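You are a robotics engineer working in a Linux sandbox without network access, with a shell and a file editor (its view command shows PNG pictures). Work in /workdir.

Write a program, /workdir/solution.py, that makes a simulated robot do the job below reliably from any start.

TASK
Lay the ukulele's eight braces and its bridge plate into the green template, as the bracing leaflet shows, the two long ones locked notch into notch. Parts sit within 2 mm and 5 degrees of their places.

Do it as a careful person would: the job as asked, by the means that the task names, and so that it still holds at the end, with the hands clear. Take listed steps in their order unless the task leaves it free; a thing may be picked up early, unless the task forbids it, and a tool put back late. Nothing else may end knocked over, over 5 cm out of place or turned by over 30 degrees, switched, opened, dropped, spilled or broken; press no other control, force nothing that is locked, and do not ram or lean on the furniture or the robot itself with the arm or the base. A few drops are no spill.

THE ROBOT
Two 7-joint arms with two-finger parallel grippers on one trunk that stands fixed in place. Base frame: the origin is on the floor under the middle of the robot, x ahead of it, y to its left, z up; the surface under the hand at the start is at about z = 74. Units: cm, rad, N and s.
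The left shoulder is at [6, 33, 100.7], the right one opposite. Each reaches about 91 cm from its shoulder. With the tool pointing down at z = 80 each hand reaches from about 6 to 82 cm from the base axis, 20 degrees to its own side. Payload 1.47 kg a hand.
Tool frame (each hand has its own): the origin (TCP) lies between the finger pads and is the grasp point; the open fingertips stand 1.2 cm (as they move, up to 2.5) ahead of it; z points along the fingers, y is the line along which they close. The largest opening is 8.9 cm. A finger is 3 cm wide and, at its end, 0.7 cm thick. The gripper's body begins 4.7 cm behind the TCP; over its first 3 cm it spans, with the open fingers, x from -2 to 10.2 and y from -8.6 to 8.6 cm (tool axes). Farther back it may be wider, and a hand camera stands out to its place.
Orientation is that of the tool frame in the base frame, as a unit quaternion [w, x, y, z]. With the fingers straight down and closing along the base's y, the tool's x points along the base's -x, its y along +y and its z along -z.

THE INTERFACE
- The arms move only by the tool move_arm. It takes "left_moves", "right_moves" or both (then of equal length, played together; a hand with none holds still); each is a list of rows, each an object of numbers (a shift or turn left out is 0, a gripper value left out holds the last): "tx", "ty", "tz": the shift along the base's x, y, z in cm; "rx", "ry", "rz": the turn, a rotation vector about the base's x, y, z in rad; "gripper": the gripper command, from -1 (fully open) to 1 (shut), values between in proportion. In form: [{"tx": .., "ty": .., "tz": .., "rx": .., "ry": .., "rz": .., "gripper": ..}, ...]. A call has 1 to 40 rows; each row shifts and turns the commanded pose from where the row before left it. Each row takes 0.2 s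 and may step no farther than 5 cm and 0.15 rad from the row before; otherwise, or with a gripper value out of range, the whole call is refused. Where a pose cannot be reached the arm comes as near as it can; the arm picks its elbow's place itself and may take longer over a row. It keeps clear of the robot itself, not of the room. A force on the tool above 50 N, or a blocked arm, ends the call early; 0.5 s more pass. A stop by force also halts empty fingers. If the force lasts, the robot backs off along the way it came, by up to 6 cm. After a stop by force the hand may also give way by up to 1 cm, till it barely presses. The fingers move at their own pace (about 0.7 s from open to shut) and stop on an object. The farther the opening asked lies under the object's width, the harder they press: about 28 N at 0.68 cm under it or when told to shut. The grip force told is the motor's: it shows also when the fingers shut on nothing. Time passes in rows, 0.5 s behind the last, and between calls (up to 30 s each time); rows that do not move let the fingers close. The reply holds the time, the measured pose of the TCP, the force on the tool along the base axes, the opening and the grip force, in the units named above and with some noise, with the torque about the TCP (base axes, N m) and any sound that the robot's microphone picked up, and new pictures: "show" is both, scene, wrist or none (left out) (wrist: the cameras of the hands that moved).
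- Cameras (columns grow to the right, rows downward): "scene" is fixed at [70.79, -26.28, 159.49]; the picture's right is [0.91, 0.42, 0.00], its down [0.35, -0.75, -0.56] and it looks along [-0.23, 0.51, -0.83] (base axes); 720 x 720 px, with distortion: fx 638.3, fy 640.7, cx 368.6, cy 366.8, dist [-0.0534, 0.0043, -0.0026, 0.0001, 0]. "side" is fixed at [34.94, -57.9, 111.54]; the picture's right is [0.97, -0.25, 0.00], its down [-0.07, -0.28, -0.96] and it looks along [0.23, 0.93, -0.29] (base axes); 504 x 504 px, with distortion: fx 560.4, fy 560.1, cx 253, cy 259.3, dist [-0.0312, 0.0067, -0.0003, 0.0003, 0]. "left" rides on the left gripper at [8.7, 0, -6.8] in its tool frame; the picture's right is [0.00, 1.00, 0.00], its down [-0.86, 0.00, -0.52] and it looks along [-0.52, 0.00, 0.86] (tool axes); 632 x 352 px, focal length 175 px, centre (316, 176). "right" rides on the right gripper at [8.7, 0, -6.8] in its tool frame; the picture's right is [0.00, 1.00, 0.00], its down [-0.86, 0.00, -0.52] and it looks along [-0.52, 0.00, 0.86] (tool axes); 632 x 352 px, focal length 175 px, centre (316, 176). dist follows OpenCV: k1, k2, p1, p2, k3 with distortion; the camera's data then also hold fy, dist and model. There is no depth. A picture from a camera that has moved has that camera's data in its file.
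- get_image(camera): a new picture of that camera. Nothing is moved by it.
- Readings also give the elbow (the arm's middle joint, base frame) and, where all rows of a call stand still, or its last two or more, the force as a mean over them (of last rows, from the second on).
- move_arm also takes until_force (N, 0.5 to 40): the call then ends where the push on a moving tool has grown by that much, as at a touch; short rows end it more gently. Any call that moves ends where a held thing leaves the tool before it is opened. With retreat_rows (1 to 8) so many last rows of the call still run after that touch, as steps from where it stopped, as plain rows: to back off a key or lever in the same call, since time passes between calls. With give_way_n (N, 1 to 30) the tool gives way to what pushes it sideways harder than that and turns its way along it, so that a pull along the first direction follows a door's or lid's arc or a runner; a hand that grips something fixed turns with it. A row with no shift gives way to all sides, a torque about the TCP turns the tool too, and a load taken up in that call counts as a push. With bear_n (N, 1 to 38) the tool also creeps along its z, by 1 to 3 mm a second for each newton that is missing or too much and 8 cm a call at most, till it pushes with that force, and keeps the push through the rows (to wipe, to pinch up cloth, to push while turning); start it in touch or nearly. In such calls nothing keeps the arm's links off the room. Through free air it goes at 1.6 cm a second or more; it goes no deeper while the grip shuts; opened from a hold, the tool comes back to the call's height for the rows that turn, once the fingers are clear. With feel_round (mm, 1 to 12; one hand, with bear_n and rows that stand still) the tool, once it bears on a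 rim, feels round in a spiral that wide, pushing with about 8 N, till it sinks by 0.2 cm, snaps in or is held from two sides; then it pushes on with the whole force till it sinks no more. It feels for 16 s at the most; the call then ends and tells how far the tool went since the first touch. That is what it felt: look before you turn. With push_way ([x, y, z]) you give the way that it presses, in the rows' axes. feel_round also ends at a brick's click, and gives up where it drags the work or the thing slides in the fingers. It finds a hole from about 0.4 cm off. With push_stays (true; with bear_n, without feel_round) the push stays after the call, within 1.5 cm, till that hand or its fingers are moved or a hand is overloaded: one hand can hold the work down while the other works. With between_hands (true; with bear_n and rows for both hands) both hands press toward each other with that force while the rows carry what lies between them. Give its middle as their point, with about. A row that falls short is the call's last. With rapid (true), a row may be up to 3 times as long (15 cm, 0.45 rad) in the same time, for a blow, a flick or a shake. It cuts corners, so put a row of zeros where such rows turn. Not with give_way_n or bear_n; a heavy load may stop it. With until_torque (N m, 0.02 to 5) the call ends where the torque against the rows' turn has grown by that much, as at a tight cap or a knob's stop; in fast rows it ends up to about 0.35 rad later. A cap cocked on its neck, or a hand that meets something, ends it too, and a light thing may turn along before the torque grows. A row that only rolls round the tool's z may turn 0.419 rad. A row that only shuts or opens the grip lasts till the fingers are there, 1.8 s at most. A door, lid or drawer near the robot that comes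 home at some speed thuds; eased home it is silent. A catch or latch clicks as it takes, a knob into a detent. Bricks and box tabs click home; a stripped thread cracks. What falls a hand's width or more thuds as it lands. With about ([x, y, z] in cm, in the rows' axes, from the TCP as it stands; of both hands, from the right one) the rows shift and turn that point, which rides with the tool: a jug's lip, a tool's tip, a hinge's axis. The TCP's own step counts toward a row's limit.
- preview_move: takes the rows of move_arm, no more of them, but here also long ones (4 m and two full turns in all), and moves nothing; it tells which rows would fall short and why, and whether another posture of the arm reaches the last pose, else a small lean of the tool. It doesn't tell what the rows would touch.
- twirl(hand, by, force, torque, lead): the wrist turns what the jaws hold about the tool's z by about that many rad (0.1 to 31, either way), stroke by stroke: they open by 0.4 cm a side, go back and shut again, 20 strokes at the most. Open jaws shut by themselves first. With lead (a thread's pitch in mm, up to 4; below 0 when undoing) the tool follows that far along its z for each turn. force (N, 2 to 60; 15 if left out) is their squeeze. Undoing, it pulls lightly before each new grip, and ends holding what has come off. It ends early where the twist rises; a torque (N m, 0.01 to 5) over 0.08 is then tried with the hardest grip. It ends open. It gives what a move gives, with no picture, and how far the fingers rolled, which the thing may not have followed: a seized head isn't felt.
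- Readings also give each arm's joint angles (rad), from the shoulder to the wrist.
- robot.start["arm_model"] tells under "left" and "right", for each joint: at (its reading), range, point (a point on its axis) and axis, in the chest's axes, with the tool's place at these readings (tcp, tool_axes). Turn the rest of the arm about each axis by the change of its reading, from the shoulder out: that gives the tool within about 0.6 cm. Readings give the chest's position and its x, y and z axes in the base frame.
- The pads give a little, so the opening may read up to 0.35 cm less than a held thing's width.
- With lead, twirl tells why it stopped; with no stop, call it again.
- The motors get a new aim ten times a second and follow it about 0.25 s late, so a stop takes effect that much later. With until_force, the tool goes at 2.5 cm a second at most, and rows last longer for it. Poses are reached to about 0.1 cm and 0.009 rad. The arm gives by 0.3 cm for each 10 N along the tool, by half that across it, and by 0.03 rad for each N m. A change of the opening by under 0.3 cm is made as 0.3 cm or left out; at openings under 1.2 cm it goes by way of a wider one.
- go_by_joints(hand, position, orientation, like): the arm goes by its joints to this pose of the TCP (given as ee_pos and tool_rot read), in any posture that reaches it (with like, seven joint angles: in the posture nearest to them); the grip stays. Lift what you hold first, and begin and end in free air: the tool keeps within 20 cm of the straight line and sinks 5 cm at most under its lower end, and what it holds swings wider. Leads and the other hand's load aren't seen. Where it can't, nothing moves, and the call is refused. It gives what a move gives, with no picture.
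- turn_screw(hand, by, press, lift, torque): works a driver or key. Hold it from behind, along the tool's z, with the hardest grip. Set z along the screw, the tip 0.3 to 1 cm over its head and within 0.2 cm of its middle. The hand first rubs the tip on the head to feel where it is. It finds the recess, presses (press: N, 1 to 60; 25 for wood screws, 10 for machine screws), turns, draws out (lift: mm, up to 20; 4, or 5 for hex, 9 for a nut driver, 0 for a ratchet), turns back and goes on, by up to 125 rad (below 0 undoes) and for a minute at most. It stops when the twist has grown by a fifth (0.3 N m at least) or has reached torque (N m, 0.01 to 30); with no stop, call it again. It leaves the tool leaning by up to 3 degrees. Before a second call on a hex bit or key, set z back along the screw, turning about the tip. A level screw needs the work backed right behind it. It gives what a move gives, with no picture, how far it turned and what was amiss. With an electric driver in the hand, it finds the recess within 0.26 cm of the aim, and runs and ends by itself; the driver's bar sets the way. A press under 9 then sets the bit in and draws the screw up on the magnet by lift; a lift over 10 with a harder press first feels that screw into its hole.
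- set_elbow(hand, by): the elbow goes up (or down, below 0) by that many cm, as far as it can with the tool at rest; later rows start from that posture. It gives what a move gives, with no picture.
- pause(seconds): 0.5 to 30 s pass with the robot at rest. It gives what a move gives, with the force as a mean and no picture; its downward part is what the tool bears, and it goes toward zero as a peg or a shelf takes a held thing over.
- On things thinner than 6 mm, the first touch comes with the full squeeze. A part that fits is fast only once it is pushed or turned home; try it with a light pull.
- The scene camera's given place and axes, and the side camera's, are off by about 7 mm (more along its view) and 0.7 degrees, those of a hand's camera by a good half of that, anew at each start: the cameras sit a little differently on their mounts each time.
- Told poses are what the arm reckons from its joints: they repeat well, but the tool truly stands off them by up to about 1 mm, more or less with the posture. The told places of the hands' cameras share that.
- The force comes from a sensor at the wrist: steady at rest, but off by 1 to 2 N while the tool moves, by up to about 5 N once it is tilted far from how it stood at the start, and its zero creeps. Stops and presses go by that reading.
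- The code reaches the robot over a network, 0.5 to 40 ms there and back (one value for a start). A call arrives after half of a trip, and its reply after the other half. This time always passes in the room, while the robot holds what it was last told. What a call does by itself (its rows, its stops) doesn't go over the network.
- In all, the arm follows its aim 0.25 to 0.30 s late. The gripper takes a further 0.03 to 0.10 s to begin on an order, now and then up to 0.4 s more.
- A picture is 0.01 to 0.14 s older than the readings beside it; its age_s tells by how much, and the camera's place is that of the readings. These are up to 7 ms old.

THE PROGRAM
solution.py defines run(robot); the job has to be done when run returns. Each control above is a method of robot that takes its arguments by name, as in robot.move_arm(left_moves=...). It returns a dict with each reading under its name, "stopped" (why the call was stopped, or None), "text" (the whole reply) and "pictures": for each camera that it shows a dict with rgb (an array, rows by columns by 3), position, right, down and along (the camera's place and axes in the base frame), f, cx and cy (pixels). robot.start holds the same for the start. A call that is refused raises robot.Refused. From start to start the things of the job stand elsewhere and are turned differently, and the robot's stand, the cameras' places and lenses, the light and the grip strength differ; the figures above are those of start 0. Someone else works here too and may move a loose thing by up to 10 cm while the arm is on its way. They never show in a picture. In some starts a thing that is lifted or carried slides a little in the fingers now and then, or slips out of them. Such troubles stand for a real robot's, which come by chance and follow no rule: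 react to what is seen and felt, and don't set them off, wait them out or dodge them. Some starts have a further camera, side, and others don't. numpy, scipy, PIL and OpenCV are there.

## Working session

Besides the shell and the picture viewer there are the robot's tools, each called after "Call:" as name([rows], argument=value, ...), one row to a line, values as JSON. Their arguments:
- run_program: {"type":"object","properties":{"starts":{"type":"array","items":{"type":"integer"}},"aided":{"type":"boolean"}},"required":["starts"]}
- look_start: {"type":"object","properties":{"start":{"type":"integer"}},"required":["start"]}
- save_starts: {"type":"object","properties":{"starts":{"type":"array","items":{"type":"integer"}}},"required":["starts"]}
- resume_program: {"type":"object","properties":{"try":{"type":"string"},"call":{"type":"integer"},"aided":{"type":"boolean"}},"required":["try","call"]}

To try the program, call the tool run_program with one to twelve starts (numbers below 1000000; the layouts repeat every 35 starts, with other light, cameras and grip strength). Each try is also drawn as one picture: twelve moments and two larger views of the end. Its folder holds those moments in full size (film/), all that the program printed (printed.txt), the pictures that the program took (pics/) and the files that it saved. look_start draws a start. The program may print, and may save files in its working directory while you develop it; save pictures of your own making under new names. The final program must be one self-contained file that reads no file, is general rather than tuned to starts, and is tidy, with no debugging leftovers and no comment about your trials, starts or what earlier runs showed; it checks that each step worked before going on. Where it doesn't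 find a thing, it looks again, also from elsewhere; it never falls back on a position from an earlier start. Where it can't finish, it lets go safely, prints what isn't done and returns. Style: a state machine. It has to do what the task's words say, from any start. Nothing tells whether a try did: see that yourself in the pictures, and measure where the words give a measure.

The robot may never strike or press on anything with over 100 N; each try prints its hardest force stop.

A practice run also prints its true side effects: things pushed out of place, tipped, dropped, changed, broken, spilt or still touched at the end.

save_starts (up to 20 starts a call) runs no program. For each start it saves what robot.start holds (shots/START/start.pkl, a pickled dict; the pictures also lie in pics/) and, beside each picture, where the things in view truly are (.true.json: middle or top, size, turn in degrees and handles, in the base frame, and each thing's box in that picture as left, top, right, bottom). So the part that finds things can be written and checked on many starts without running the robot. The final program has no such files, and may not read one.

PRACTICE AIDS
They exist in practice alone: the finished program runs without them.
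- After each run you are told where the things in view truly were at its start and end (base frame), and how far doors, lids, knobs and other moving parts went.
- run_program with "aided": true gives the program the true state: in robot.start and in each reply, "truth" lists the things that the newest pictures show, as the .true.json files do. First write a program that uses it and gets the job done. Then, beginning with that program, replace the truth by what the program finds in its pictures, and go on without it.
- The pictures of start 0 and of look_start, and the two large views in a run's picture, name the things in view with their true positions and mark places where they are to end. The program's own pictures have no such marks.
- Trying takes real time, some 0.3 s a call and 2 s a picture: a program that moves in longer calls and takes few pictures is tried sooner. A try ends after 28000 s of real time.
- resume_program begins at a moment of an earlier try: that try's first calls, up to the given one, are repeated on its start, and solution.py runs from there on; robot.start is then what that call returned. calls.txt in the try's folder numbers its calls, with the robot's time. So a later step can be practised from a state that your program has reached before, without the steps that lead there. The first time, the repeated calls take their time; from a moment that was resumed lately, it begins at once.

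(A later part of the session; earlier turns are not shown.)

```bash
cd /workdir; cat build.sh; wc -l src/*; cat src/a_head.py src/b_model.py src/c_arm.py
```

```text
#!/bin/sh
cd /workdir; cat src/[a-c]_*.py src/d_view.py src/[e-k]_*.py src/dev_log.py $1 > solution.py; python3 -c "import solution"
   40 src/a_head.py
  138 src/b_model.py
  160 src/c_arm.py
  218 src/d_view.py
   56 src/dev_log.py
  214 src/e_parts.py
   93 src/f_room.py
  223 src/g_plan.py
  347 src/h_job.py
   36 src/x_ins.py
   17 src/x_probe.py
   30 src/x_survey.py
 1572 total
"""Lays the ukulele's braces and bridge plate into the green template."""
from collections import Counter
from copy import copy
from dataclasses import dataclass, replace
from functools import lru_cache
from itertools import product

import cv2
import numpy as np
from scipy.spatial.transform import Rotation

rad = np.radians
UP = np.array([0.0, 0.0, 1.0])
DOWN = np.diag([-1.0, 1.0, -1.0])


def turn(vector):
    return Rotation.from_rotvec(vector).as_matrix()


def turn_of(matrix):
    return Rotation.from_matrix(matrix).as_rotvec()


def about_z(angle):
    return turn([0.0, 0.0, angle])


def wrap(angle, period=2 * np.pi):
    return (angle + period / 2) % period - period / 2


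def unit(angle):
    return np.array([np.cos(angle), np.sin(angle)])


def at(xy, z):
    return np.array([xy[0], xy[1], z], float)


# ---------------------------------------------------------------- the kit
# Template frame: origin where the two long slots cross, v toward the neck, heights from its top.

SLOT_DEPTH = 0.38
SLOT_PLAY = 0.05               # on each side of a part
TEMPLATE_OVER_TABLE = 2.26
BOARD_OVER_TABLE = 1.6
BOARD = (-13.9, 13.9, -20.05, 17.7, 3.0)     # u from, to; v from, to; corner radius
NOTCH_AT = -2.0                # along a cross brace, from its middle


@dataclass(frozen=True)
class Kind:
    name: str
    length: float
    width: float
    height: float
    end_height: float
    scallop: float             # length of each carved end
    grip_height: float         # of the fingertips over the part's underside
    short_side: float = 0.0    # of the trapezoid plate, which lies toward its +y
    notch: str = ""

    @property
    def handed(self):
        """Whether a half turn makes a difference."""
        return bool(self.notch or self.short_side)

    def top(self, s):
        rise = np.clip((self.length / 2 - np.abs(s)) / self.scallop, 0, 1)
        return self.end_height + (self.height - self.end_height) * rise ** 2

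    def corners(self, play=0.0):
        a, b = self.length / 2 + play, self.width / 2 + play
        if self.short_side:
            return np.array([[-a - 1.4 * play, -b], [a + 1.4 * play, -b],
                             [self.short_side / 2 + 0.4 * play, b], [-self.short_side / 2 - 0.4 * play, b]])
        return np.array([[-a, -b], [a, -b], [a, b], [-a, b]])


LOWER = Kind("lower cross brace", 21.0, 0.7, 1.5, 0.35, 3.5, 0.5, notch="top")
UPPER = Kind("upper cross brace", 21.0, 0.7, 1.5, 0.35, 3.5, 0.5, notch="under")
NECK = Kind("neck brace", 10.4, 1.4, 0.8, 0.45, 3.0, 0.33)
TRANSVERSE = Kind("transverse bar", 15.8, 0.9, 1.6, 0.4, 3.5, 0.5)
PLATE = Kind("bridge plate", 10.8, 2.4, 0.4, 0.4, 1.0, 0.14, short_side=6.0)
LONG_TONE = Kind("long tone bar", 14.0, 0.6, 1.3, 0.4, 3.2, 0.5)
SHORT_TONE = Kind("short tone bar", 10.0, 0.6, 1.2, 0.4, 3.2, 0.5)
FINGER = Kind("finger brace", 3.6, 0.6, 1.0, 0.45, 1.35, 0.42)
REST = Kind("plate rest", 5.4, 4.0, 0.8, 0.8, 1.0, 0.0)


@dataclass(frozen=True)
class Slot:
    kind: Kind
    u: float
    v: float
    angle: float

    def corners(self):
        return self.kind.corners(SLOT_PLAY) @ about_z(self.angle)[:2, :2].T + [self.u, self.v]


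SLOTS = (                      # in the leaflet's order
    Slot(LOWER, 1.414, -1.414, rad(-45)),
    Slot(UPPER, -1.414, -1.414, rad(225)),
    Slot(NECK, 0.0, 13.66, 0.0),
    Slot(TRANSVERSE, 0.0, 10.96, 0.0),
    Slot(PLATE, 0.0, -5.786, 0.0),
    Slot(LONG_TONE, -0.4, -10.97, rad(-14)),
    Slot(SHORT_TONE, -0.6, -14.37, rad(-14)),
    Slot(FINGER, 7.43, -3.79, rad(45)),
    Slot(FINGER, -7.43, -3.79, rad(-45)),
)


@dataclass
class Frame:
    """A place and axes in the base frame."""
    origin: np.ndarray
    axes: np.ndarray

    @staticmethod
    def level(xy, z, yaw):
        return Frame(at(xy, z), about_z(yaw))

    @property
    def yaw(self):
        return float(np.arctan2(self.axes[1, 0], self.axes[0, 0]))

    def out(self, points):
        return points @ self.axes.T + self.origin

    def into(self, points):
        return (points - self.origin) @ self.axes

    def then(self, inner):
        return Frame(self.out(inner.origin), self.axes @ inner.axes)

    def relative(self, other):
        return Frame(self.into(other.origin), self.axes.T @ other.axes)

    def inverse(self):
        return Frame(-self.origin @ self.axes, self.axes.T)

    def nudged(self, six):
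        return self.then(Frame(np.array(six[:3], float), turn(six[3:])))


def rim(corners, spacing, margin=0.0):
    """Points along a polygon's sides, with the outward normals there."""
    points, normals = [], []
    for a, b in zip(corners, np.roll(corners, -1, axis=0)):
        length = np.linalg.norm(b - a)
        d = (b - a) / length
        s = np.linspace(margin, length - margin, max(3, int(length / spacing)))
        points.append(a + s[:, None] * d)
        normals.append(np.tile([d[1], -d[0]], (len(s), 1)))
    return np.vstack(points), np.vstack(normals)


def outside(corners, points):
    """Distance of points outside a convex polygon (less at its corners, below 0 within)."""
    d = np.roll(corners, -1, axis=0) - corners
    normals = np.stack([d[:, 1], -d[:, 0]], 1) / np.linalg.norm(d, axis=1)[:, None]
    return (points[..., :2] @ normals.T - np.sum(corners * normals, 1)).max(-1)


def outside_board(template, points):
    u0, u1, v0, v1, radius = BOARD
    q = template.into(points)[..., :2] - [(u0 + u1) / 2, (v0 + v1) / 2]
    q = np.abs(q) - [(u1 - u0) / 2 - radius, (v1 - v0) / 2 - radius]
    return np.linalg.norm(np.maximum(q, 0), axis=-1) + np.minimum(q.max(-1), 0) - radius


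def flat(points, z=0.0):
    return np.concatenate([points, np.broadcast_to(np.asarray(z, float), points.shape[:-1])[..., None]], -1)


# ---------------------------------------------------------------- the arms

SHOULDER = {"left": np.array([6.0, 33.0, 100.7]), "right": np.array([6.0, -33.0, 100.7])}
WRIST_MIDDLE = -np.pi          # tool yaw less the arm's heading, with the last joint at zero
WRIST_RANGE = rad(155)
CAMERA_ON_TOOL = np.array([8.7, 0.0, -6.8])
GIVE = 0.03                    # cm for each N along the tool
ARM_REACH = 64.0               # shoulder to wrist joint, not quite stretched


def heading(hand, p):
    return np.arctan2(p[1] - SHOULDER[hand][1], p[0] - SHOULDER[hand][0])


def wound(hand, p, yaw):
    """The same yaw, in the winding that the last joint allows at p."""
    middle = heading(hand, p) + WRIST_MIDDLE
    return middle + wrap(yaw - middle)


def attitude(yaw, tilt=(0.0, 0.0)):
    """Tool axes for a yaw and a lean (about the tool's x and y) off straight down."""
    return about_z(yaw) @ DOWN @ turn([tilt[0], tilt[1], 0.0])


def yaw_and_tilt(axes):
    lean = np.cross(-UP, axes[:, 2])
    lean *= np.arccos(np.clip(-axes[2, 2], -1, 1)) / max(np.linalg.norm(lean), 1e-9)
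    upright = turn(-lean) @ axes
    return np.arctan2(-upright[1, 0], -upright[0, 0]), (upright.T @ lean)[:2]


def pose_of(frame):
    return (frame.origin, *yaw_and_tilt(frame.axes))


def in_reach(hand, p, yaw, tilt=(0.0, 0.0), slack=0.0):
    if abs(wrap(yaw - heading(hand, p) - WRIST_MIDDLE)) > WRIST_RANGE:
        return False
    axis = attitude(yaw, tilt)[:, 2]
    flange = p - 24.7 * axis - SHOULDER[hand]
    across = flange - (flange @ axis) * axis
    wrist = flange - 7.6 * across / np.linalg.norm(across)
    span = np.linalg.norm(wrist)
    if not 28.0 < span < ARM_REACH + slack:
        return False
    rise = np.arcsin(wrist[2] / span) + np.arccos(min(1.0, (span ** 2 - 346) / (59.5 * span)))
    return np.cos(rise) > -0.2                   # the upper arm does not lean far back


def grip_for(opening):
    return float(np.clip(1.0 - opening / 4.44, -1.0, 1.0))


def tip_ahead(opening):
    """How far the fingertips stand ahead of the TCP."""
    return float(np.interp(opening, [0, 1.1, 1.8, 2.6, 4.4, 8.9], [2.43, 2.50, 2.53, 2.51, 2.36, 1.22]))


class Arm:
    """One arm, moved to absolute poses. Keeps track of the commanded pose."""

    def __init__(self, robot, hand):
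        self.robot, self.hand = robot, hand
        self.camera_error = np.zeros(6)
        self.white_balance = np.ones(3, np.float32)
        self.read(robot.start)
        self.resync()

    def read(self, reply):
        self.reply = reply
        w, x, y, z = reply[self.hand + "_tool_rot"]
        self.R = Rotation.from_quat([x, y, z, w]).as_matrix()
        self.p = np.array(reply[self.hand + "_ee_pos"], float)
        self.force = np.array(reply.get(self.hand + "_mean force", reply[self.hand + "_ft_force"]), float)
        self.opening = reply[self.hand + "_opening"]
        self.joints = np.array(reply[self.hand + "_joint angles"], float)

    def resync(self):
        """Takes the measured pose as the commanded one."""
        yaw, self.tilt = yaw_and_tilt(self.R)
        self.aim, self.yaw = self.p.copy(), wound(self.hand, self.p, yaw)

    @property
    def frame(self):
        return Frame(self.p, self.R)

    def rows(self, p, yaw, tilt, step):
        swing = abs(yaw - self.yaw) + np.linalg.norm(tilt - self.tilt)
        n = max(1, int(np.ceil(max(np.linalg.norm(p - self.aim) / step, swing / 0.14))))
        axes = [attitude(self.yaw + (yaw - self.yaw) * t, self.tilt + (tilt - self.tilt) * t)
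                for t in np.linspace(0, 1, n + 1)]
        keys = ("tx", "ty", "tz", "rx", "ry", "rz")
        rows = [dict(zip(keys, map(float, np.r_[(p - self.aim) / n, turn_of(b @ a.T)])))
                for a, b in zip(axes, axes[1:])]
        self.aim, self.yaw, self.tilt = p, yaw, tilt
        return rows

    def send(self, rows, **options):
        """Plays the rows. False where the move was stopped on its way."""
        for first in range(0, len(rows), 40):
            last = first + 40 >= len(rows)
            extra = {k: v for k, v in options.items() if last or k != "show"}
            self.read(self.robot.move_arm(**{self.hand + "_moves": rows[first:first + 40]}, **extra))
            if self.reply["stopped"]:
                aim = self.aim, self.yaw, self.tilt
                self.resync()
                if "on the row's line" in self.reply["stopped"]:
                    way = np.array([rows[0][key] for key in ("tx", "ty", "tz")])
                    self.aim, self.yaw, self.tilt = aim[0] + way * (way @ (self.p - aim[0])) / (way @ way), *aim[1:]
                    if "bear_n" in options:
                        self.aim[2] = self.p[2]
                return False
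        if "bear_n" in options:
            self.aim[2] = self.p[2] - GIVE * options["bear_n"]
        return True

    def off_aim(self):
        """How far the tool stands from its commanded pose, as the shift of a point 12 cm out."""
        return max(np.linalg.norm(self.p - self.aim), 12 * np.linalg.norm(turn_of(self.R.T @ attitude(self.yaw, self.tilt))))

    def move(self, *poses, step=4.0, opening=None, rest=0, **options):
        """Goes through poses (position, yaw, tilt); what a pose leaves out stays."""
        rows = []
        for pose in poses:
            p, yaw, tilt = (tuple(pose) + (None, None))[:3]
            p = np.array(p, float)
            rows += self.rows(p, self.yaw if yaw is None else wound(self.hand, p, yaw),
                              self.tilt if tilt is None else np.array(tilt, float), step)
        rows += [{} for _ in range(rest)]
        if opening is not None:
            rows[0]["gripper"] = grip_for(opening)
        return self.send(rows, **options)

    def shift(self, by, **options):
        return self.move((self.aim + by,), **options)

    def set_opening(self, opening, **options):
        return self.send([{"gripper": grip_for(opening)}, {}], **options)

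    def askew(self):
        return abs(self.joints[2]) > 0.25

    def set_posture(self, p, yaw, tilt=(0.0, 0.0)):
        """Goes to a pose by the joints, with the elbow upright and the wrist unwound."""
        side = 1.0 if self.hand == "right" else -1.0
        twist = wrap(yaw - heading(self.hand, p) - WRIST_MIDDLE)
        like = [side * heading(self.hand, p), 0.1, 0.0, 1.9, 0.0, 1.1, -side * twist]
        x, y, z, w = Rotation.from_matrix(attitude(yaw, tilt)).as_quat()
        try:
            self.read(self.robot.go_by_joints(hand=self.hand, position=[float(v) for v in p],
                                              orientation=[float(v) for v in (w, x, y, z)],
                                              like=[float(v) for v in like]))
        except self.robot.Refused:
            return
        self.aim, self.yaw, self.tilt = np.array(p, float), wound(self.hand, p, yaw), np.array(tilt, float)
        if self.off_aim() > 0.3:
            self.resync()
```

```bash
cd /workdir; cat src/d_view.py src/e_parts.py
```

```text
# ---------------------------------------------------------------- pictures

def sample(image, pixels):
    pixels = np.asarray(pixels, np.float32)
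    return cv2.remap(image, pixels[..., 0], pixels[..., 1], cv2.INTER_LINEAR, borderMode=cv2.BORDER_CONSTANT)


class View:
    """A picture of a hand's camera, with the pose that it was taken from."""

    def __init__(self, arm):
        picture = arm.reply["pictures"][arm.hand]
        self.arm = arm
        self.raw = np.asarray(picture["rgb"])
        self.f = picture["f"]
        self.centre = np.array([picture["cx"], picture["cy"]]) - 0.5
        u, _, vt = np.linalg.svd(np.stack([picture["right"], picture["down"], picture["along"]], 1))
        self.told = Frame(np.array(picture["position"], float), u @ vt)
        self.tool = arm.frame
        self.clear = self.past_fingers(arm.opening)

    @property
    def camera(self):
        return self.told.nudged(self.arm.camera_error)

    @property
    def rgb(self):
        gains = self.arm.white_balance
        return np.minimum(self.raw.astype(np.float32) * gains, 255 * gains.min())

    def project(self, points, camera=None):
        q = (camera or self.camera).into(points)
        return self.f * q[..., :2] / np.maximum(q[..., 2:], 0.05) + self.centre

    def past_fingers(self, opening):
        """1 where the hand itself is not in the way."""
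        clear = np.ones(self.raw.shape[:2], np.uint8)
        tip, half = tip_ahead(opening), opening / 2
        pieces = ([(1.6, half, tip), (1.6, half + 0.8, tip), (1.7, half, tip - 4.5), (1.7, half + 1.0, tip - 4.5)],
                  [(1.7, half, tip - 1.1), (1.7, half + 1.5, tip - 1.1), (2.1, half, tip - 4.5), (2.1, half + 2, tip - 4.2)],
                  [(2.1, half + 2.0, tip - 3.6), (2.1, half, tip - 3.6), (2.1, 0.5, -4.7), (2.1, 5.6 + 0.4 * half, -4.7)])
        for side in (-1, 1):
            for piece in pieces:
                points = np.array([(x * sign, y * side, z) for x, y, z in piece for sign in (-1, 1)])
                hull = cv2.convexHull(self.project(self.tool.out(points)).round().astype(np.int32))
                cv2.fillConvexPoly(clear, hull, 0)
        clear[305:] = 0
        clear[[0, -1]] = clear[:, [0, -1]] = 0
        return cv2.erode(clear, np.ones((5, 5), np.uint8)).astype(np.float32)

    def covered(self, points):
        """1 where the convex body with these corners covers the picture."""
        q = self.camera.into(points)
        near, far = q[q[:, 2] < 1.0], q[q[:, 2] >= 1.0]
        cuts = [a + (far - a) * ((1.0 - a[2]) / (far[:, 2:] - a[2])) for a in near]
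        mask = np.zeros(self.clear.shape, np.uint8)
        if len(far):
            pixels = self.project(self.camera.out(np.vstack([far, *cuts])))
            cv2.fillConvexPoly(mask, cv2.convexHull(pixels.round().astype(np.int32)), 1)
        return mask

    def without(self, parts):
        """The same view, less what these parts hide."""
        view = copy(self)
        for part in parts:
            view.clear = view.clear * (1 - cv2.dilate(self.covered(part.points()), np.ones((7, 7), np.uint8)))
        return view

    def sees(self, pixels):
        return sample(self.clear, pixels) > 0.99


class Plan:
    """A grid on a level plane, onto which views are laid."""

    def __init__(self, x0, x1, y0, y1, z, cell):
        self.corner, self.cell = np.array([x0, y0]), cell
        self.points = flat(np.stack(np.meshgrid(np.arange(x0, x1, cell), np.arange(y0, y1, cell)), -1), z)

    def place(self, pixels):
        return self.corner + np.asarray(pixels) * self.cell

    def paint(self, views):
        """Colours from the nearest view that sees each cell, and where any does."""
        colours = np.zeros(self.points.shape, np.float32)
        nearest = np.full(self.points.shape[:2], np.inf)
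        for view in views:
            pixels = view.project(self.points)
            way = self.points - view.camera.origin
            cost = np.linalg.norm(way, axis=-1) + np.linalg.norm(way[..., :2], axis=-1)
            better = view.sees(pixels) & (cost < nearest)
            colours[better] = sample(view.rgb, pixels)[better]
            nearest[better] = cost[better]
        return colours, np.isfinite(nearest)


def hues(rgb):
    """Red over green and green over blue, as logarithms: both 0 on the grey table."""
    r, g, b = np.moveaxis(np.log(rgb + 6.0), -1, 0)
    return r - g, g - b


def edge_steps(image, pixels, normals, reach):
    """Where along each normal the image falls most steeply, and by how much."""
    t = np.arange(-reach - 1, reach + 1.01, 0.25)
    along = normals[:, ::-1] * [-1, 1]
    lines = pixels[:, None] + t[None, :, None] * normals[:, None]
    profile = sum(sample(image, lines + s * along[:, None]) for s in (-0.7, 0, 0.7)) / 3
    fall, t = profile[:, :-4] - profile[:, 4:], t[2:-2]
    best = np.argmax(fall[:, 2:-2], 1) + 2
    steepest = fall[np.arange(len(pixels)), best]
    weight = np.clip(fall - 0.4 * steepest[:, None], 0, None) * (np.abs(t - t[best][:, None]) <= 1.5)
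    return (weight * t).sum(1) / (weight.sum(1) + 1e-9), steepest


def picture_normals(view, points, normals, tangents):
    """Pixels of edge points, the edges' normals in the picture, and pixels per cm along these."""
    pixels = view.project(points)
    along = view.project(points + 0.01 * tangents) - pixels
    across = (view.project(points + 0.01 * normals) - pixels) / 0.01
    n = along[:, ::-1] * [1, -1] / (np.linalg.norm(along, axis=1)[:, None] + 1e-12)
    scale = np.sum(n * across, 1)
    return pixels, n * np.where(scale < 0, -1, 1)[:, None], np.abs(scale)


def solve(residuals, x, spread, tolerance, rounds=3):
    """Robust least squares, with each unknown held near 0 by its spread."""
    for _ in range(rounds):
        r = residuals(x)
        jacobian = np.stack([(residuals(x + 1e-5 * e) - r) / 1e-5 for e in np.eye(len(x))], 1)
        weight = 1 / (tolerance ** 2 + r ** 2)
        x = x - np.linalg.solve(jacobian.T @ (jacobian * weight[:, None]) + np.diag(spread ** -2.0),
                                jacobian.T @ (weight * r) + x / spread ** 2)
    return x


# ---------------------------------------------------------------- finding the template

def find_template(view, z, yaws=rad(np.arange(-180, 180, 2.0))):
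    """Rough pose of the template, by the pattern of its slots; None if it is not in the view."""
    plan = Plan(20, 100, -30, 70, z, 0.25)
    colours, seen = plan.paint([view])
    green = (np.clip(-hues(colours)[0], -0.4, 0.7) * seen).astype(np.float32)
    best = (0.15, None)
    for yaw in yaws:
        slots = np.zeros((145, 145), np.uint8)
        for slot in SLOTS:
            corners = slot.corners() @ about_z(yaw)[:2, :2].T / plan.cell + 72
            cv2.fillConvexPoly(slots, (corners * 16).round().astype(np.int32), 1, shift=4)
        around = cv2.dilate(slots, np.ones((5, 5), np.uint8)) - slots
        pattern = (around / around.sum() - slots / slots.sum()).astype(np.float32)
        _, score, _, where = cv2.minMaxLoc(cv2.matchTemplate(green, pattern, cv2.TM_CCORR))
        if score > best[0]:
            best = (score, Frame.level(plan.place(np.add(where, 72)), z, yaw))
    return best[1]


def slot_edges(view, template, slots, reach):
    """The edges of the slots' pale floors in a view: template points, pixels found, normals."""
    points, normals, spans = [], [], []
    for slot in slots:
        corners = slot.corners()
        p, n = rim(corners, 0.2, 0.15)
        alone = np.all([outside(other.corners(), p) > 0.45 for other in SLOTS if other is not slot], 0)
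        points.append(p[alone])
        normals.append(n[alone])
        spans.append(np.ptp(corners @ n[alone].T, axis=0))
    p, n, span = flat(np.vstack(points)), flat(np.vstack(normals)), np.concatenate(spans)
    way = p - template.into(view.camera.origin)
    slope = np.sum(way * n, 1) / -way[:, 2]
    p[slope > 0, 2] = -0.33                      # on a far side the floor ends at the wall's foot
    pixels, m, scale = picture_normals(view, template.out(p), n @ template.axes.T, np.cross(UP, n) @ template.axes.T)
    offset, step = edge_steps(view.rgb[..., 0], pixels, m, reach)
    found = view.sees(pixels[None])[0] & (step > 8) & ((span - 0.33 * np.abs(slope)) * scale > 2.5)
    found &= np.linalg.norm(way[:, :2], axis=1) < -1.6 * way[:, 2]
    return p[found], (pixels + offset[:, None] * m)[found], m[found]


def fit_template(view, template, slots, spread, reaches):
    """The template as it appears in one view, and the edge points that agree with it."""
    x = np.zeros(7)
    for reach in reaches:
        p, q, m = slot_edges(view, template.nudged(x[:6]), slots, reach)

        def residuals(x):
            return np.sum((view.project(template.nudged(x[:6]).out(p)) - q) * m, 1) + x[6]

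        x = solve(residuals, x, np.r_[spread, 0.3], reach / 4)
    good = np.abs(residuals(x)) < 0.7
    return template.nudged(x[:6]), (p[good], q[good], m[good])


def calibrate(views, template, spread):
    """Fits one camera's mounting and the template's pose to the views; None if they disagree."""
    arm, edges = views[0].arm, []
    for view in views:
        rough = find_template(view, template.origin[2], template.yaw + rad(np.arange(-4, 4.1)))
        if rough is not None:
            found = fit_template(view, rough, SLOTS, [0.3, 0.3, 0.5, 0.02, 0.02, 0.02], (3, 3, 2, 2, 1.5))[1]
            if len(found[0]) > 150:
                edges.append((view, *found))
    if 2 * len(edges) < len(views):
        return None

    def residuals(x):
        frame = template.nudged(x[6:12])
        return np.concatenate([np.sum((view.project(frame.out(p), view.told.nudged(x[:6])) - q) * m, 1)
                               for view, p, q, m in edges]) + x[12]

    x = np.zeros(13)
    for tolerance in (5.0, 1.0):
        x = solve(residuals, x, np.r_[[0.5] * 3, [0.012] * 3, spread, 0.3], tolerance)
    if np.median(np.abs(residuals(x))) > 0.7:
        return None
    arm.camera_error = x[:6]
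    return template.nudged(x[6:12])


# ---------------------------------------------------------------- finding the parts

@lru_cache(None)
def edges_of(kind):
    """Points on a part's edges: places, tangents, and the normals of the two faces that meet there."""
    if kind.short_side or kind is REST:
        shape, depths, axes = kind.corners(), (0.0, kind.height), np.eye(3)
    else:
        s = kind.length / 2 - kind.scallop * np.linspace(0, 1, 4)
        s = np.r_[s, -s[::-1]]
        shape = np.vstack([[[s[-1], 0], [s[0], 0]], np.stack([s, kind.top(s)], 1)])
        depths, axes = (-kind.width / 2, kind.width / 2), np.eye(3)[[0, 2, 1]]
    p, n = rim(shape, 0.22, 0.1)
    pieces = [(flat(p, depth), np.cross(UP, flat(n)), flat(n), np.tile(UP * side, (len(p), 1)))
              for depth, side in zip(depths, (-1, 1))]
    sides = flat(np.roll(shape, -1, axis=0) - shape)
    normals = np.cross(sides, UP) / np.linalg.norm(sides, axis=1)[:, None]
    for share in np.linspace(0.25, 0.75, 6):
        pieces.append((flat(shape, depths[0] + share * (depths[1] - depths[0])), np.tile(UP, (len(shape), 1)),
                       normals, np.roll(normals, 1, axis=0)))
    return tuple(np.vstack(column) @ axes for column in zip(*pieces))


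@dataclass(eq=False)
class Part:
    """A thing as seen. Its frame has the origin in the middle of the underside and x along it."""
    kind: Kind
    frame: Frame
    score: float = 0.0         # the share of its outline that the picture bears out
    ends: tuple = (None, None)  # the same for each end, where in view
    notch_known: bool = False

    def certainty(self, ends_needed):
        ends = sorted((end for end in self.ends if end is not None), reverse=True)
        ends += [0.0] * (ends_needed - len(ends))
        return self.score * (0.5 + 0.5 * min(ends, default=1.0))

    @property
    def middle(self):
        return self.frame.out(UP * self.kind.height / 2)

    @property
    def upright(self):
        return self.frame.axes[2, 2] > 0.9

    def points(self):
        return self.frame.out(edges_of(self.kind)[0])

    def distance(self, points):
        """How far points are from the part; below 0 within it."""
        x, y, z = np.moveaxis(self.frame.into(points), -1, 0)
        if self.kind is REST:
            beside = np.maximum(np.abs(np.abs(x) - 2.0) - 0.7, np.abs(y) - REST.width / 2)
        else:
            beside = outside(self.kind.corners(), np.stack([x, y], -1))
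        return np.maximum(beside, np.maximum(z - self.kind.top(x), -z))

    def half_turned(self):
        return replace(self, frame=self.frame.nudged(np.array([0, 0, 0, 0, 0, np.pi])))


def tint(view, kind):
    """High on the part, 0 on the table and below 0 on the template, in light and in shade."""
    r, g, b = np.moveaxis(view.rgb, -1, 0)
    return (1.5 * (r - 1.6 * g + 0.6 * b) if kind is PLATE else r - b) / (r + b + 25)


def outline(view, part, top_face):
    """The part's outline in a view, or that of its top face: its own points, their pixels, the
    outward normals there, and which points lie against the background."""
    p, tangents, n1, n2 = edges_of(part.kind)
    way = part.frame.into(view.camera.origin) - p
    way /= np.linalg.norm(way, axis=1)[:, None]
    facing1, facing2 = np.sum(way * n1, 1) > 0, np.sum(way * n2, 1) > 0
    keep = outer = facing1 != facing2
    away = n1 + n2
    if top_face:
        up1, up2 = n1 @ part.frame.axes[2] > 0.6, n2 @ part.frame.axes[2] > 0.6
        keep = (up1 != up2) & np.where(up1, facing1, facing2)
        away = np.where(outer[:, None], away, np.where(up1[:, None], n2, n1))
    keep = keep & (np.abs(np.sum(way * tangents, 1)) < 0.93) & (np.sum(n1 * n2, 1) < 0.7)
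    turned = part.frame.axes.T
    pixels, m, _ = picture_normals(view, part.frame.out(p[keep]), away[keep] @ turned, tangents[keep] @ turned)
    return p[keep], pixels, m, outer[keep]


def fit_outline(views, masks, part, spread, reaches, top_face):
    """Moves a part's model onto its coloured outline, or onto the rim of its bright top face."""
    colours = [tint(view, part.kind) for view in views]
    bleed = 0.0 if top_face else 0.7             # pixels by which colour runs over an edge
    x = np.zeros(7)
    for reach in reaches:
        guess, edges = replace(part, frame=part.frame.nudged(x[:6])), []
        for view, colour, mask in zip(views, colours, masks):
            p, pixels, m, outer = outline(view, guess, top_face)
            if not len(p):
                continue
            image = view.rgb[..., 0] if top_face else colour
            offset, step = edge_steps(image, pixels + bleed * m, m, reach)
            found = pixels + (offset[:, None] + bleed) * m
            within, beyond = (sample(image, (found + d * m)[None])[0] for d in (-1.5, 2.0))
            if top_face:
                plain = (beyond < 0.85 * within) & (sample(colour, (found - 1.5 * m)[None])[0] > 0.02)
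            else:
                plain = (step > 0.02) & (within > 0.06) & (beyond < 0.6 * within)
            seen = view.sees(pixels[None])[0] & (sample(mask, (pixels + 1.5 * m)[None])[0] > 0.99)
            edges.append((view, p[seen], found[seen], m[seen], plain[seen]))
        if sum(len(edge[1]) for edge in edges) < 10:
            return replace(part, score=0.0)
        plain = np.concatenate([edge[4] for edge in edges])

        def residuals(x):
            frame = part.frame.nudged(x[:6])
            return plain * (bleed + x[6] + np.concatenate([np.sum((view.project(frame.out(p)) - q) * m, 1)
                                                           for view, p, q, m, _ in edges]))

        x = solve(residuals, x, np.r_[spread, 0.15], reach / 3)
    along = np.concatenate([edge[1][:, 0] for edge in edges]) / (part.kind.length / 2)
    tip = 0.7 if part.kind is PLATE else 0.995
    agrees = plain & (np.abs(residuals(x)) < np.where(np.abs(along) > tip, 2.0, 1.1))
    ends = [float(agrees[where].mean()) if where.sum() > 1 else None for where in (along > tip, along < -tip)]
    score = agrees.mean() * min(1.0, 1.8 - abs(x[6]))
    return replace(part, frame=part.frame.nudged(x[:6]), score=float(score), ends=tuple(ends))


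def fit_part(views, part, spread, reaches, masks=None):
    """The better of the fits by brightness and by colour. spread is in the part's own axes."""
    masks = masks or [view.clear for view in views]
    fit = fit_outline(views, masks, part, spread, reaches, part.kind is not PLATE)
    if part.kind is PLATE or fit.certainty(0) > 0.8:
        return fit
    return max(fit, fit_outline(views, masks, part, spread, reaches, False), key=lambda one: one.certainty(0))


ON_A_LEVEL = np.array([0.5, 0.5, 1e-4, 1e-5, 1e-5, 0.1])


def blobs(view, mask, z):
    """Wood-coloured patches within the mask: (reddish, middle, yaw, length) of each."""
    x, y, height = view.camera.origin - z * UP
    plan = Plan(x - 1.4 * height, x + 1.4 * height, y - 1.4 * height, y + 1.4 * height, z, 0.125)
    pixels = view.project(plan.points)
    seen = sample(mask, pixels) > 0.99
    colours = cv2.GaussianBlur(sample(view.rgb, pixels), (0, 0), 1.0)
    red, yellow = hues(colours)
    bright = cv2.morphologyEx(np.log(colours[..., 0] + 6), cv2.MORPH_TOPHAT, np.ones((17, 17), np.uint8))
    plate = seen & (red > 0.15) & (yellow < 0.5 * red)
    plate = cv2.morphologyEx(plate.astype(np.uint8), cv2.MORPH_OPEN, np.ones((4, 4), np.uint8))
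    wood = ((yellow > 0.18) & (red + yellow > 0.3)) | ((bright > 0.25) & (yellow > 0.06))
    wood &= seen & (yellow < 0.9) & (cv2.dilate(plate, np.ones((19, 19), np.uint8)) == 0)
    tops = cv2.morphologyEx((wood & (bright > 0.25)).astype(np.uint8), cv2.MORPH_CLOSE, np.ones((3, 3), np.uint8))
    for reddish, patches in ((True, plate), (False, wood.astype(np.uint8)), (False, tops)):
        for contour in cv2.findContours(patches, cv2.RETR_EXTERNAL, cv2.CHAIN_APPROX_NONE)[0]:
            middle, size, angle = cv2.minAreaRect(contour)
            yaw = rad(angle) + (np.pi / 2 if size[1] > size[0] else 0)
            if cv2.contourArea(contour) * plan.cell ** 2 > 0.8:
                yield reddish, plan.place(middle), yaw, max(size) * plan.cell


def notch_side(view, part, notch):
    """Evidence, in a view from the side, for a notch toward the part's -x (above 0) or +x (below 0)."""
    line, image = np.array([0.0, 0.0, part.kind.height]), np.log(view.rgb[..., 0] + 6)
    if notch == "under":
        side = np.sign(part.frame.into(view.camera.origin)[1])
        line, image = np.array([0.0, side * part.kind.width / 2, 0.4]), 5 * tint(view, part.kind)
    along = np.arange(-1.2, 1.21, 0.1)
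    pixels = view.project(part.frame.out(line + np.add.outer([NOTCH_AT, -NOTCH_AT], along)[..., None] * [1, 0, 0]))
    if not view.sees(pixels).all():
        return 0.0
    values = sample(image, pixels)
    beside = np.minimum(values[:, along < -0.65].mean(1), values[:, along > 0.65].mean(1))
    dips = beside - np.sort(values[:, np.abs(along) < 0.45])[:, :4].mean(1)
    return float(max(dips[0], 0) - max(dips[1], 0))


def overlap(a, b):
    """Whether two parts, seen from above, claim the same ground."""
    def spine(part):
        return part.frame.out(np.linspace(-0.45, 0.45, 40)[:, None] * [part.kind.length, 0, 0])
    return min(outside(one.kind.corners(), one.frame.into(spine(other))).min() for one, other in ((a, b), (b, a))) < 0.1


def rest_under(view, plate):
    """Whether the pale bars of the rest stick out from under the plate."""
    bars = np.array([(x, y, 0.0) for x in np.linspace(-3.2, 3.2, 33) for y in (-1.65, 1.65)])
    yellow = hues(sample(view.rgb, view.project(plate.frame.out(bars))[None])[0])[1]
    return (yellow > 0.17).mean() > 0.15


def find_parts(views, room, kinds):
    """The parts that stand on the table, as far as the views show them."""
    found = []
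    for view in views:
        mask, here = room.table_mask(view), []
        for reddish, middle, yaw, length in blobs(view, mask, room.table + 0.6):
            if any(part.certainty(2) > 0.85 and part.distance(at(middle, room.table + 0.2)) < 1.0 for part in here):
                continue
            for kind in kinds:
                if reddish != (kind is PLATE) or not -1.0 - 1.5 * reddish < length - kind.length < 1.6:
                    continue
                for z, way in product((0.0, REST.height), (0, np.pi)) if reddish else [(0.0, 0.0)]:
                    guess = Part(kind, Frame.level(middle, room.table + z, yaw + way))
                    part = fit_part([view], guess, ON_A_LEVEL, (5, 3, 2), [mask])
                    if not reddish or rest_under(view, part) == (z > 0):
                        here.append(part)
        found += [(part.certainty(2) - 0.01 * np.linalg.norm((part.middle - view.camera.origin)[:2]), part)
                  for part in here if part.certainty(2) > (0.55 if part.kind is PLATE else 0.72)]
    parts = []
    for _, part in sorted(found, key=lambda entry: -entry[0]):
        if not any(overlap(part, other) for other in parts):
            parts.append(part)
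    return parts
```

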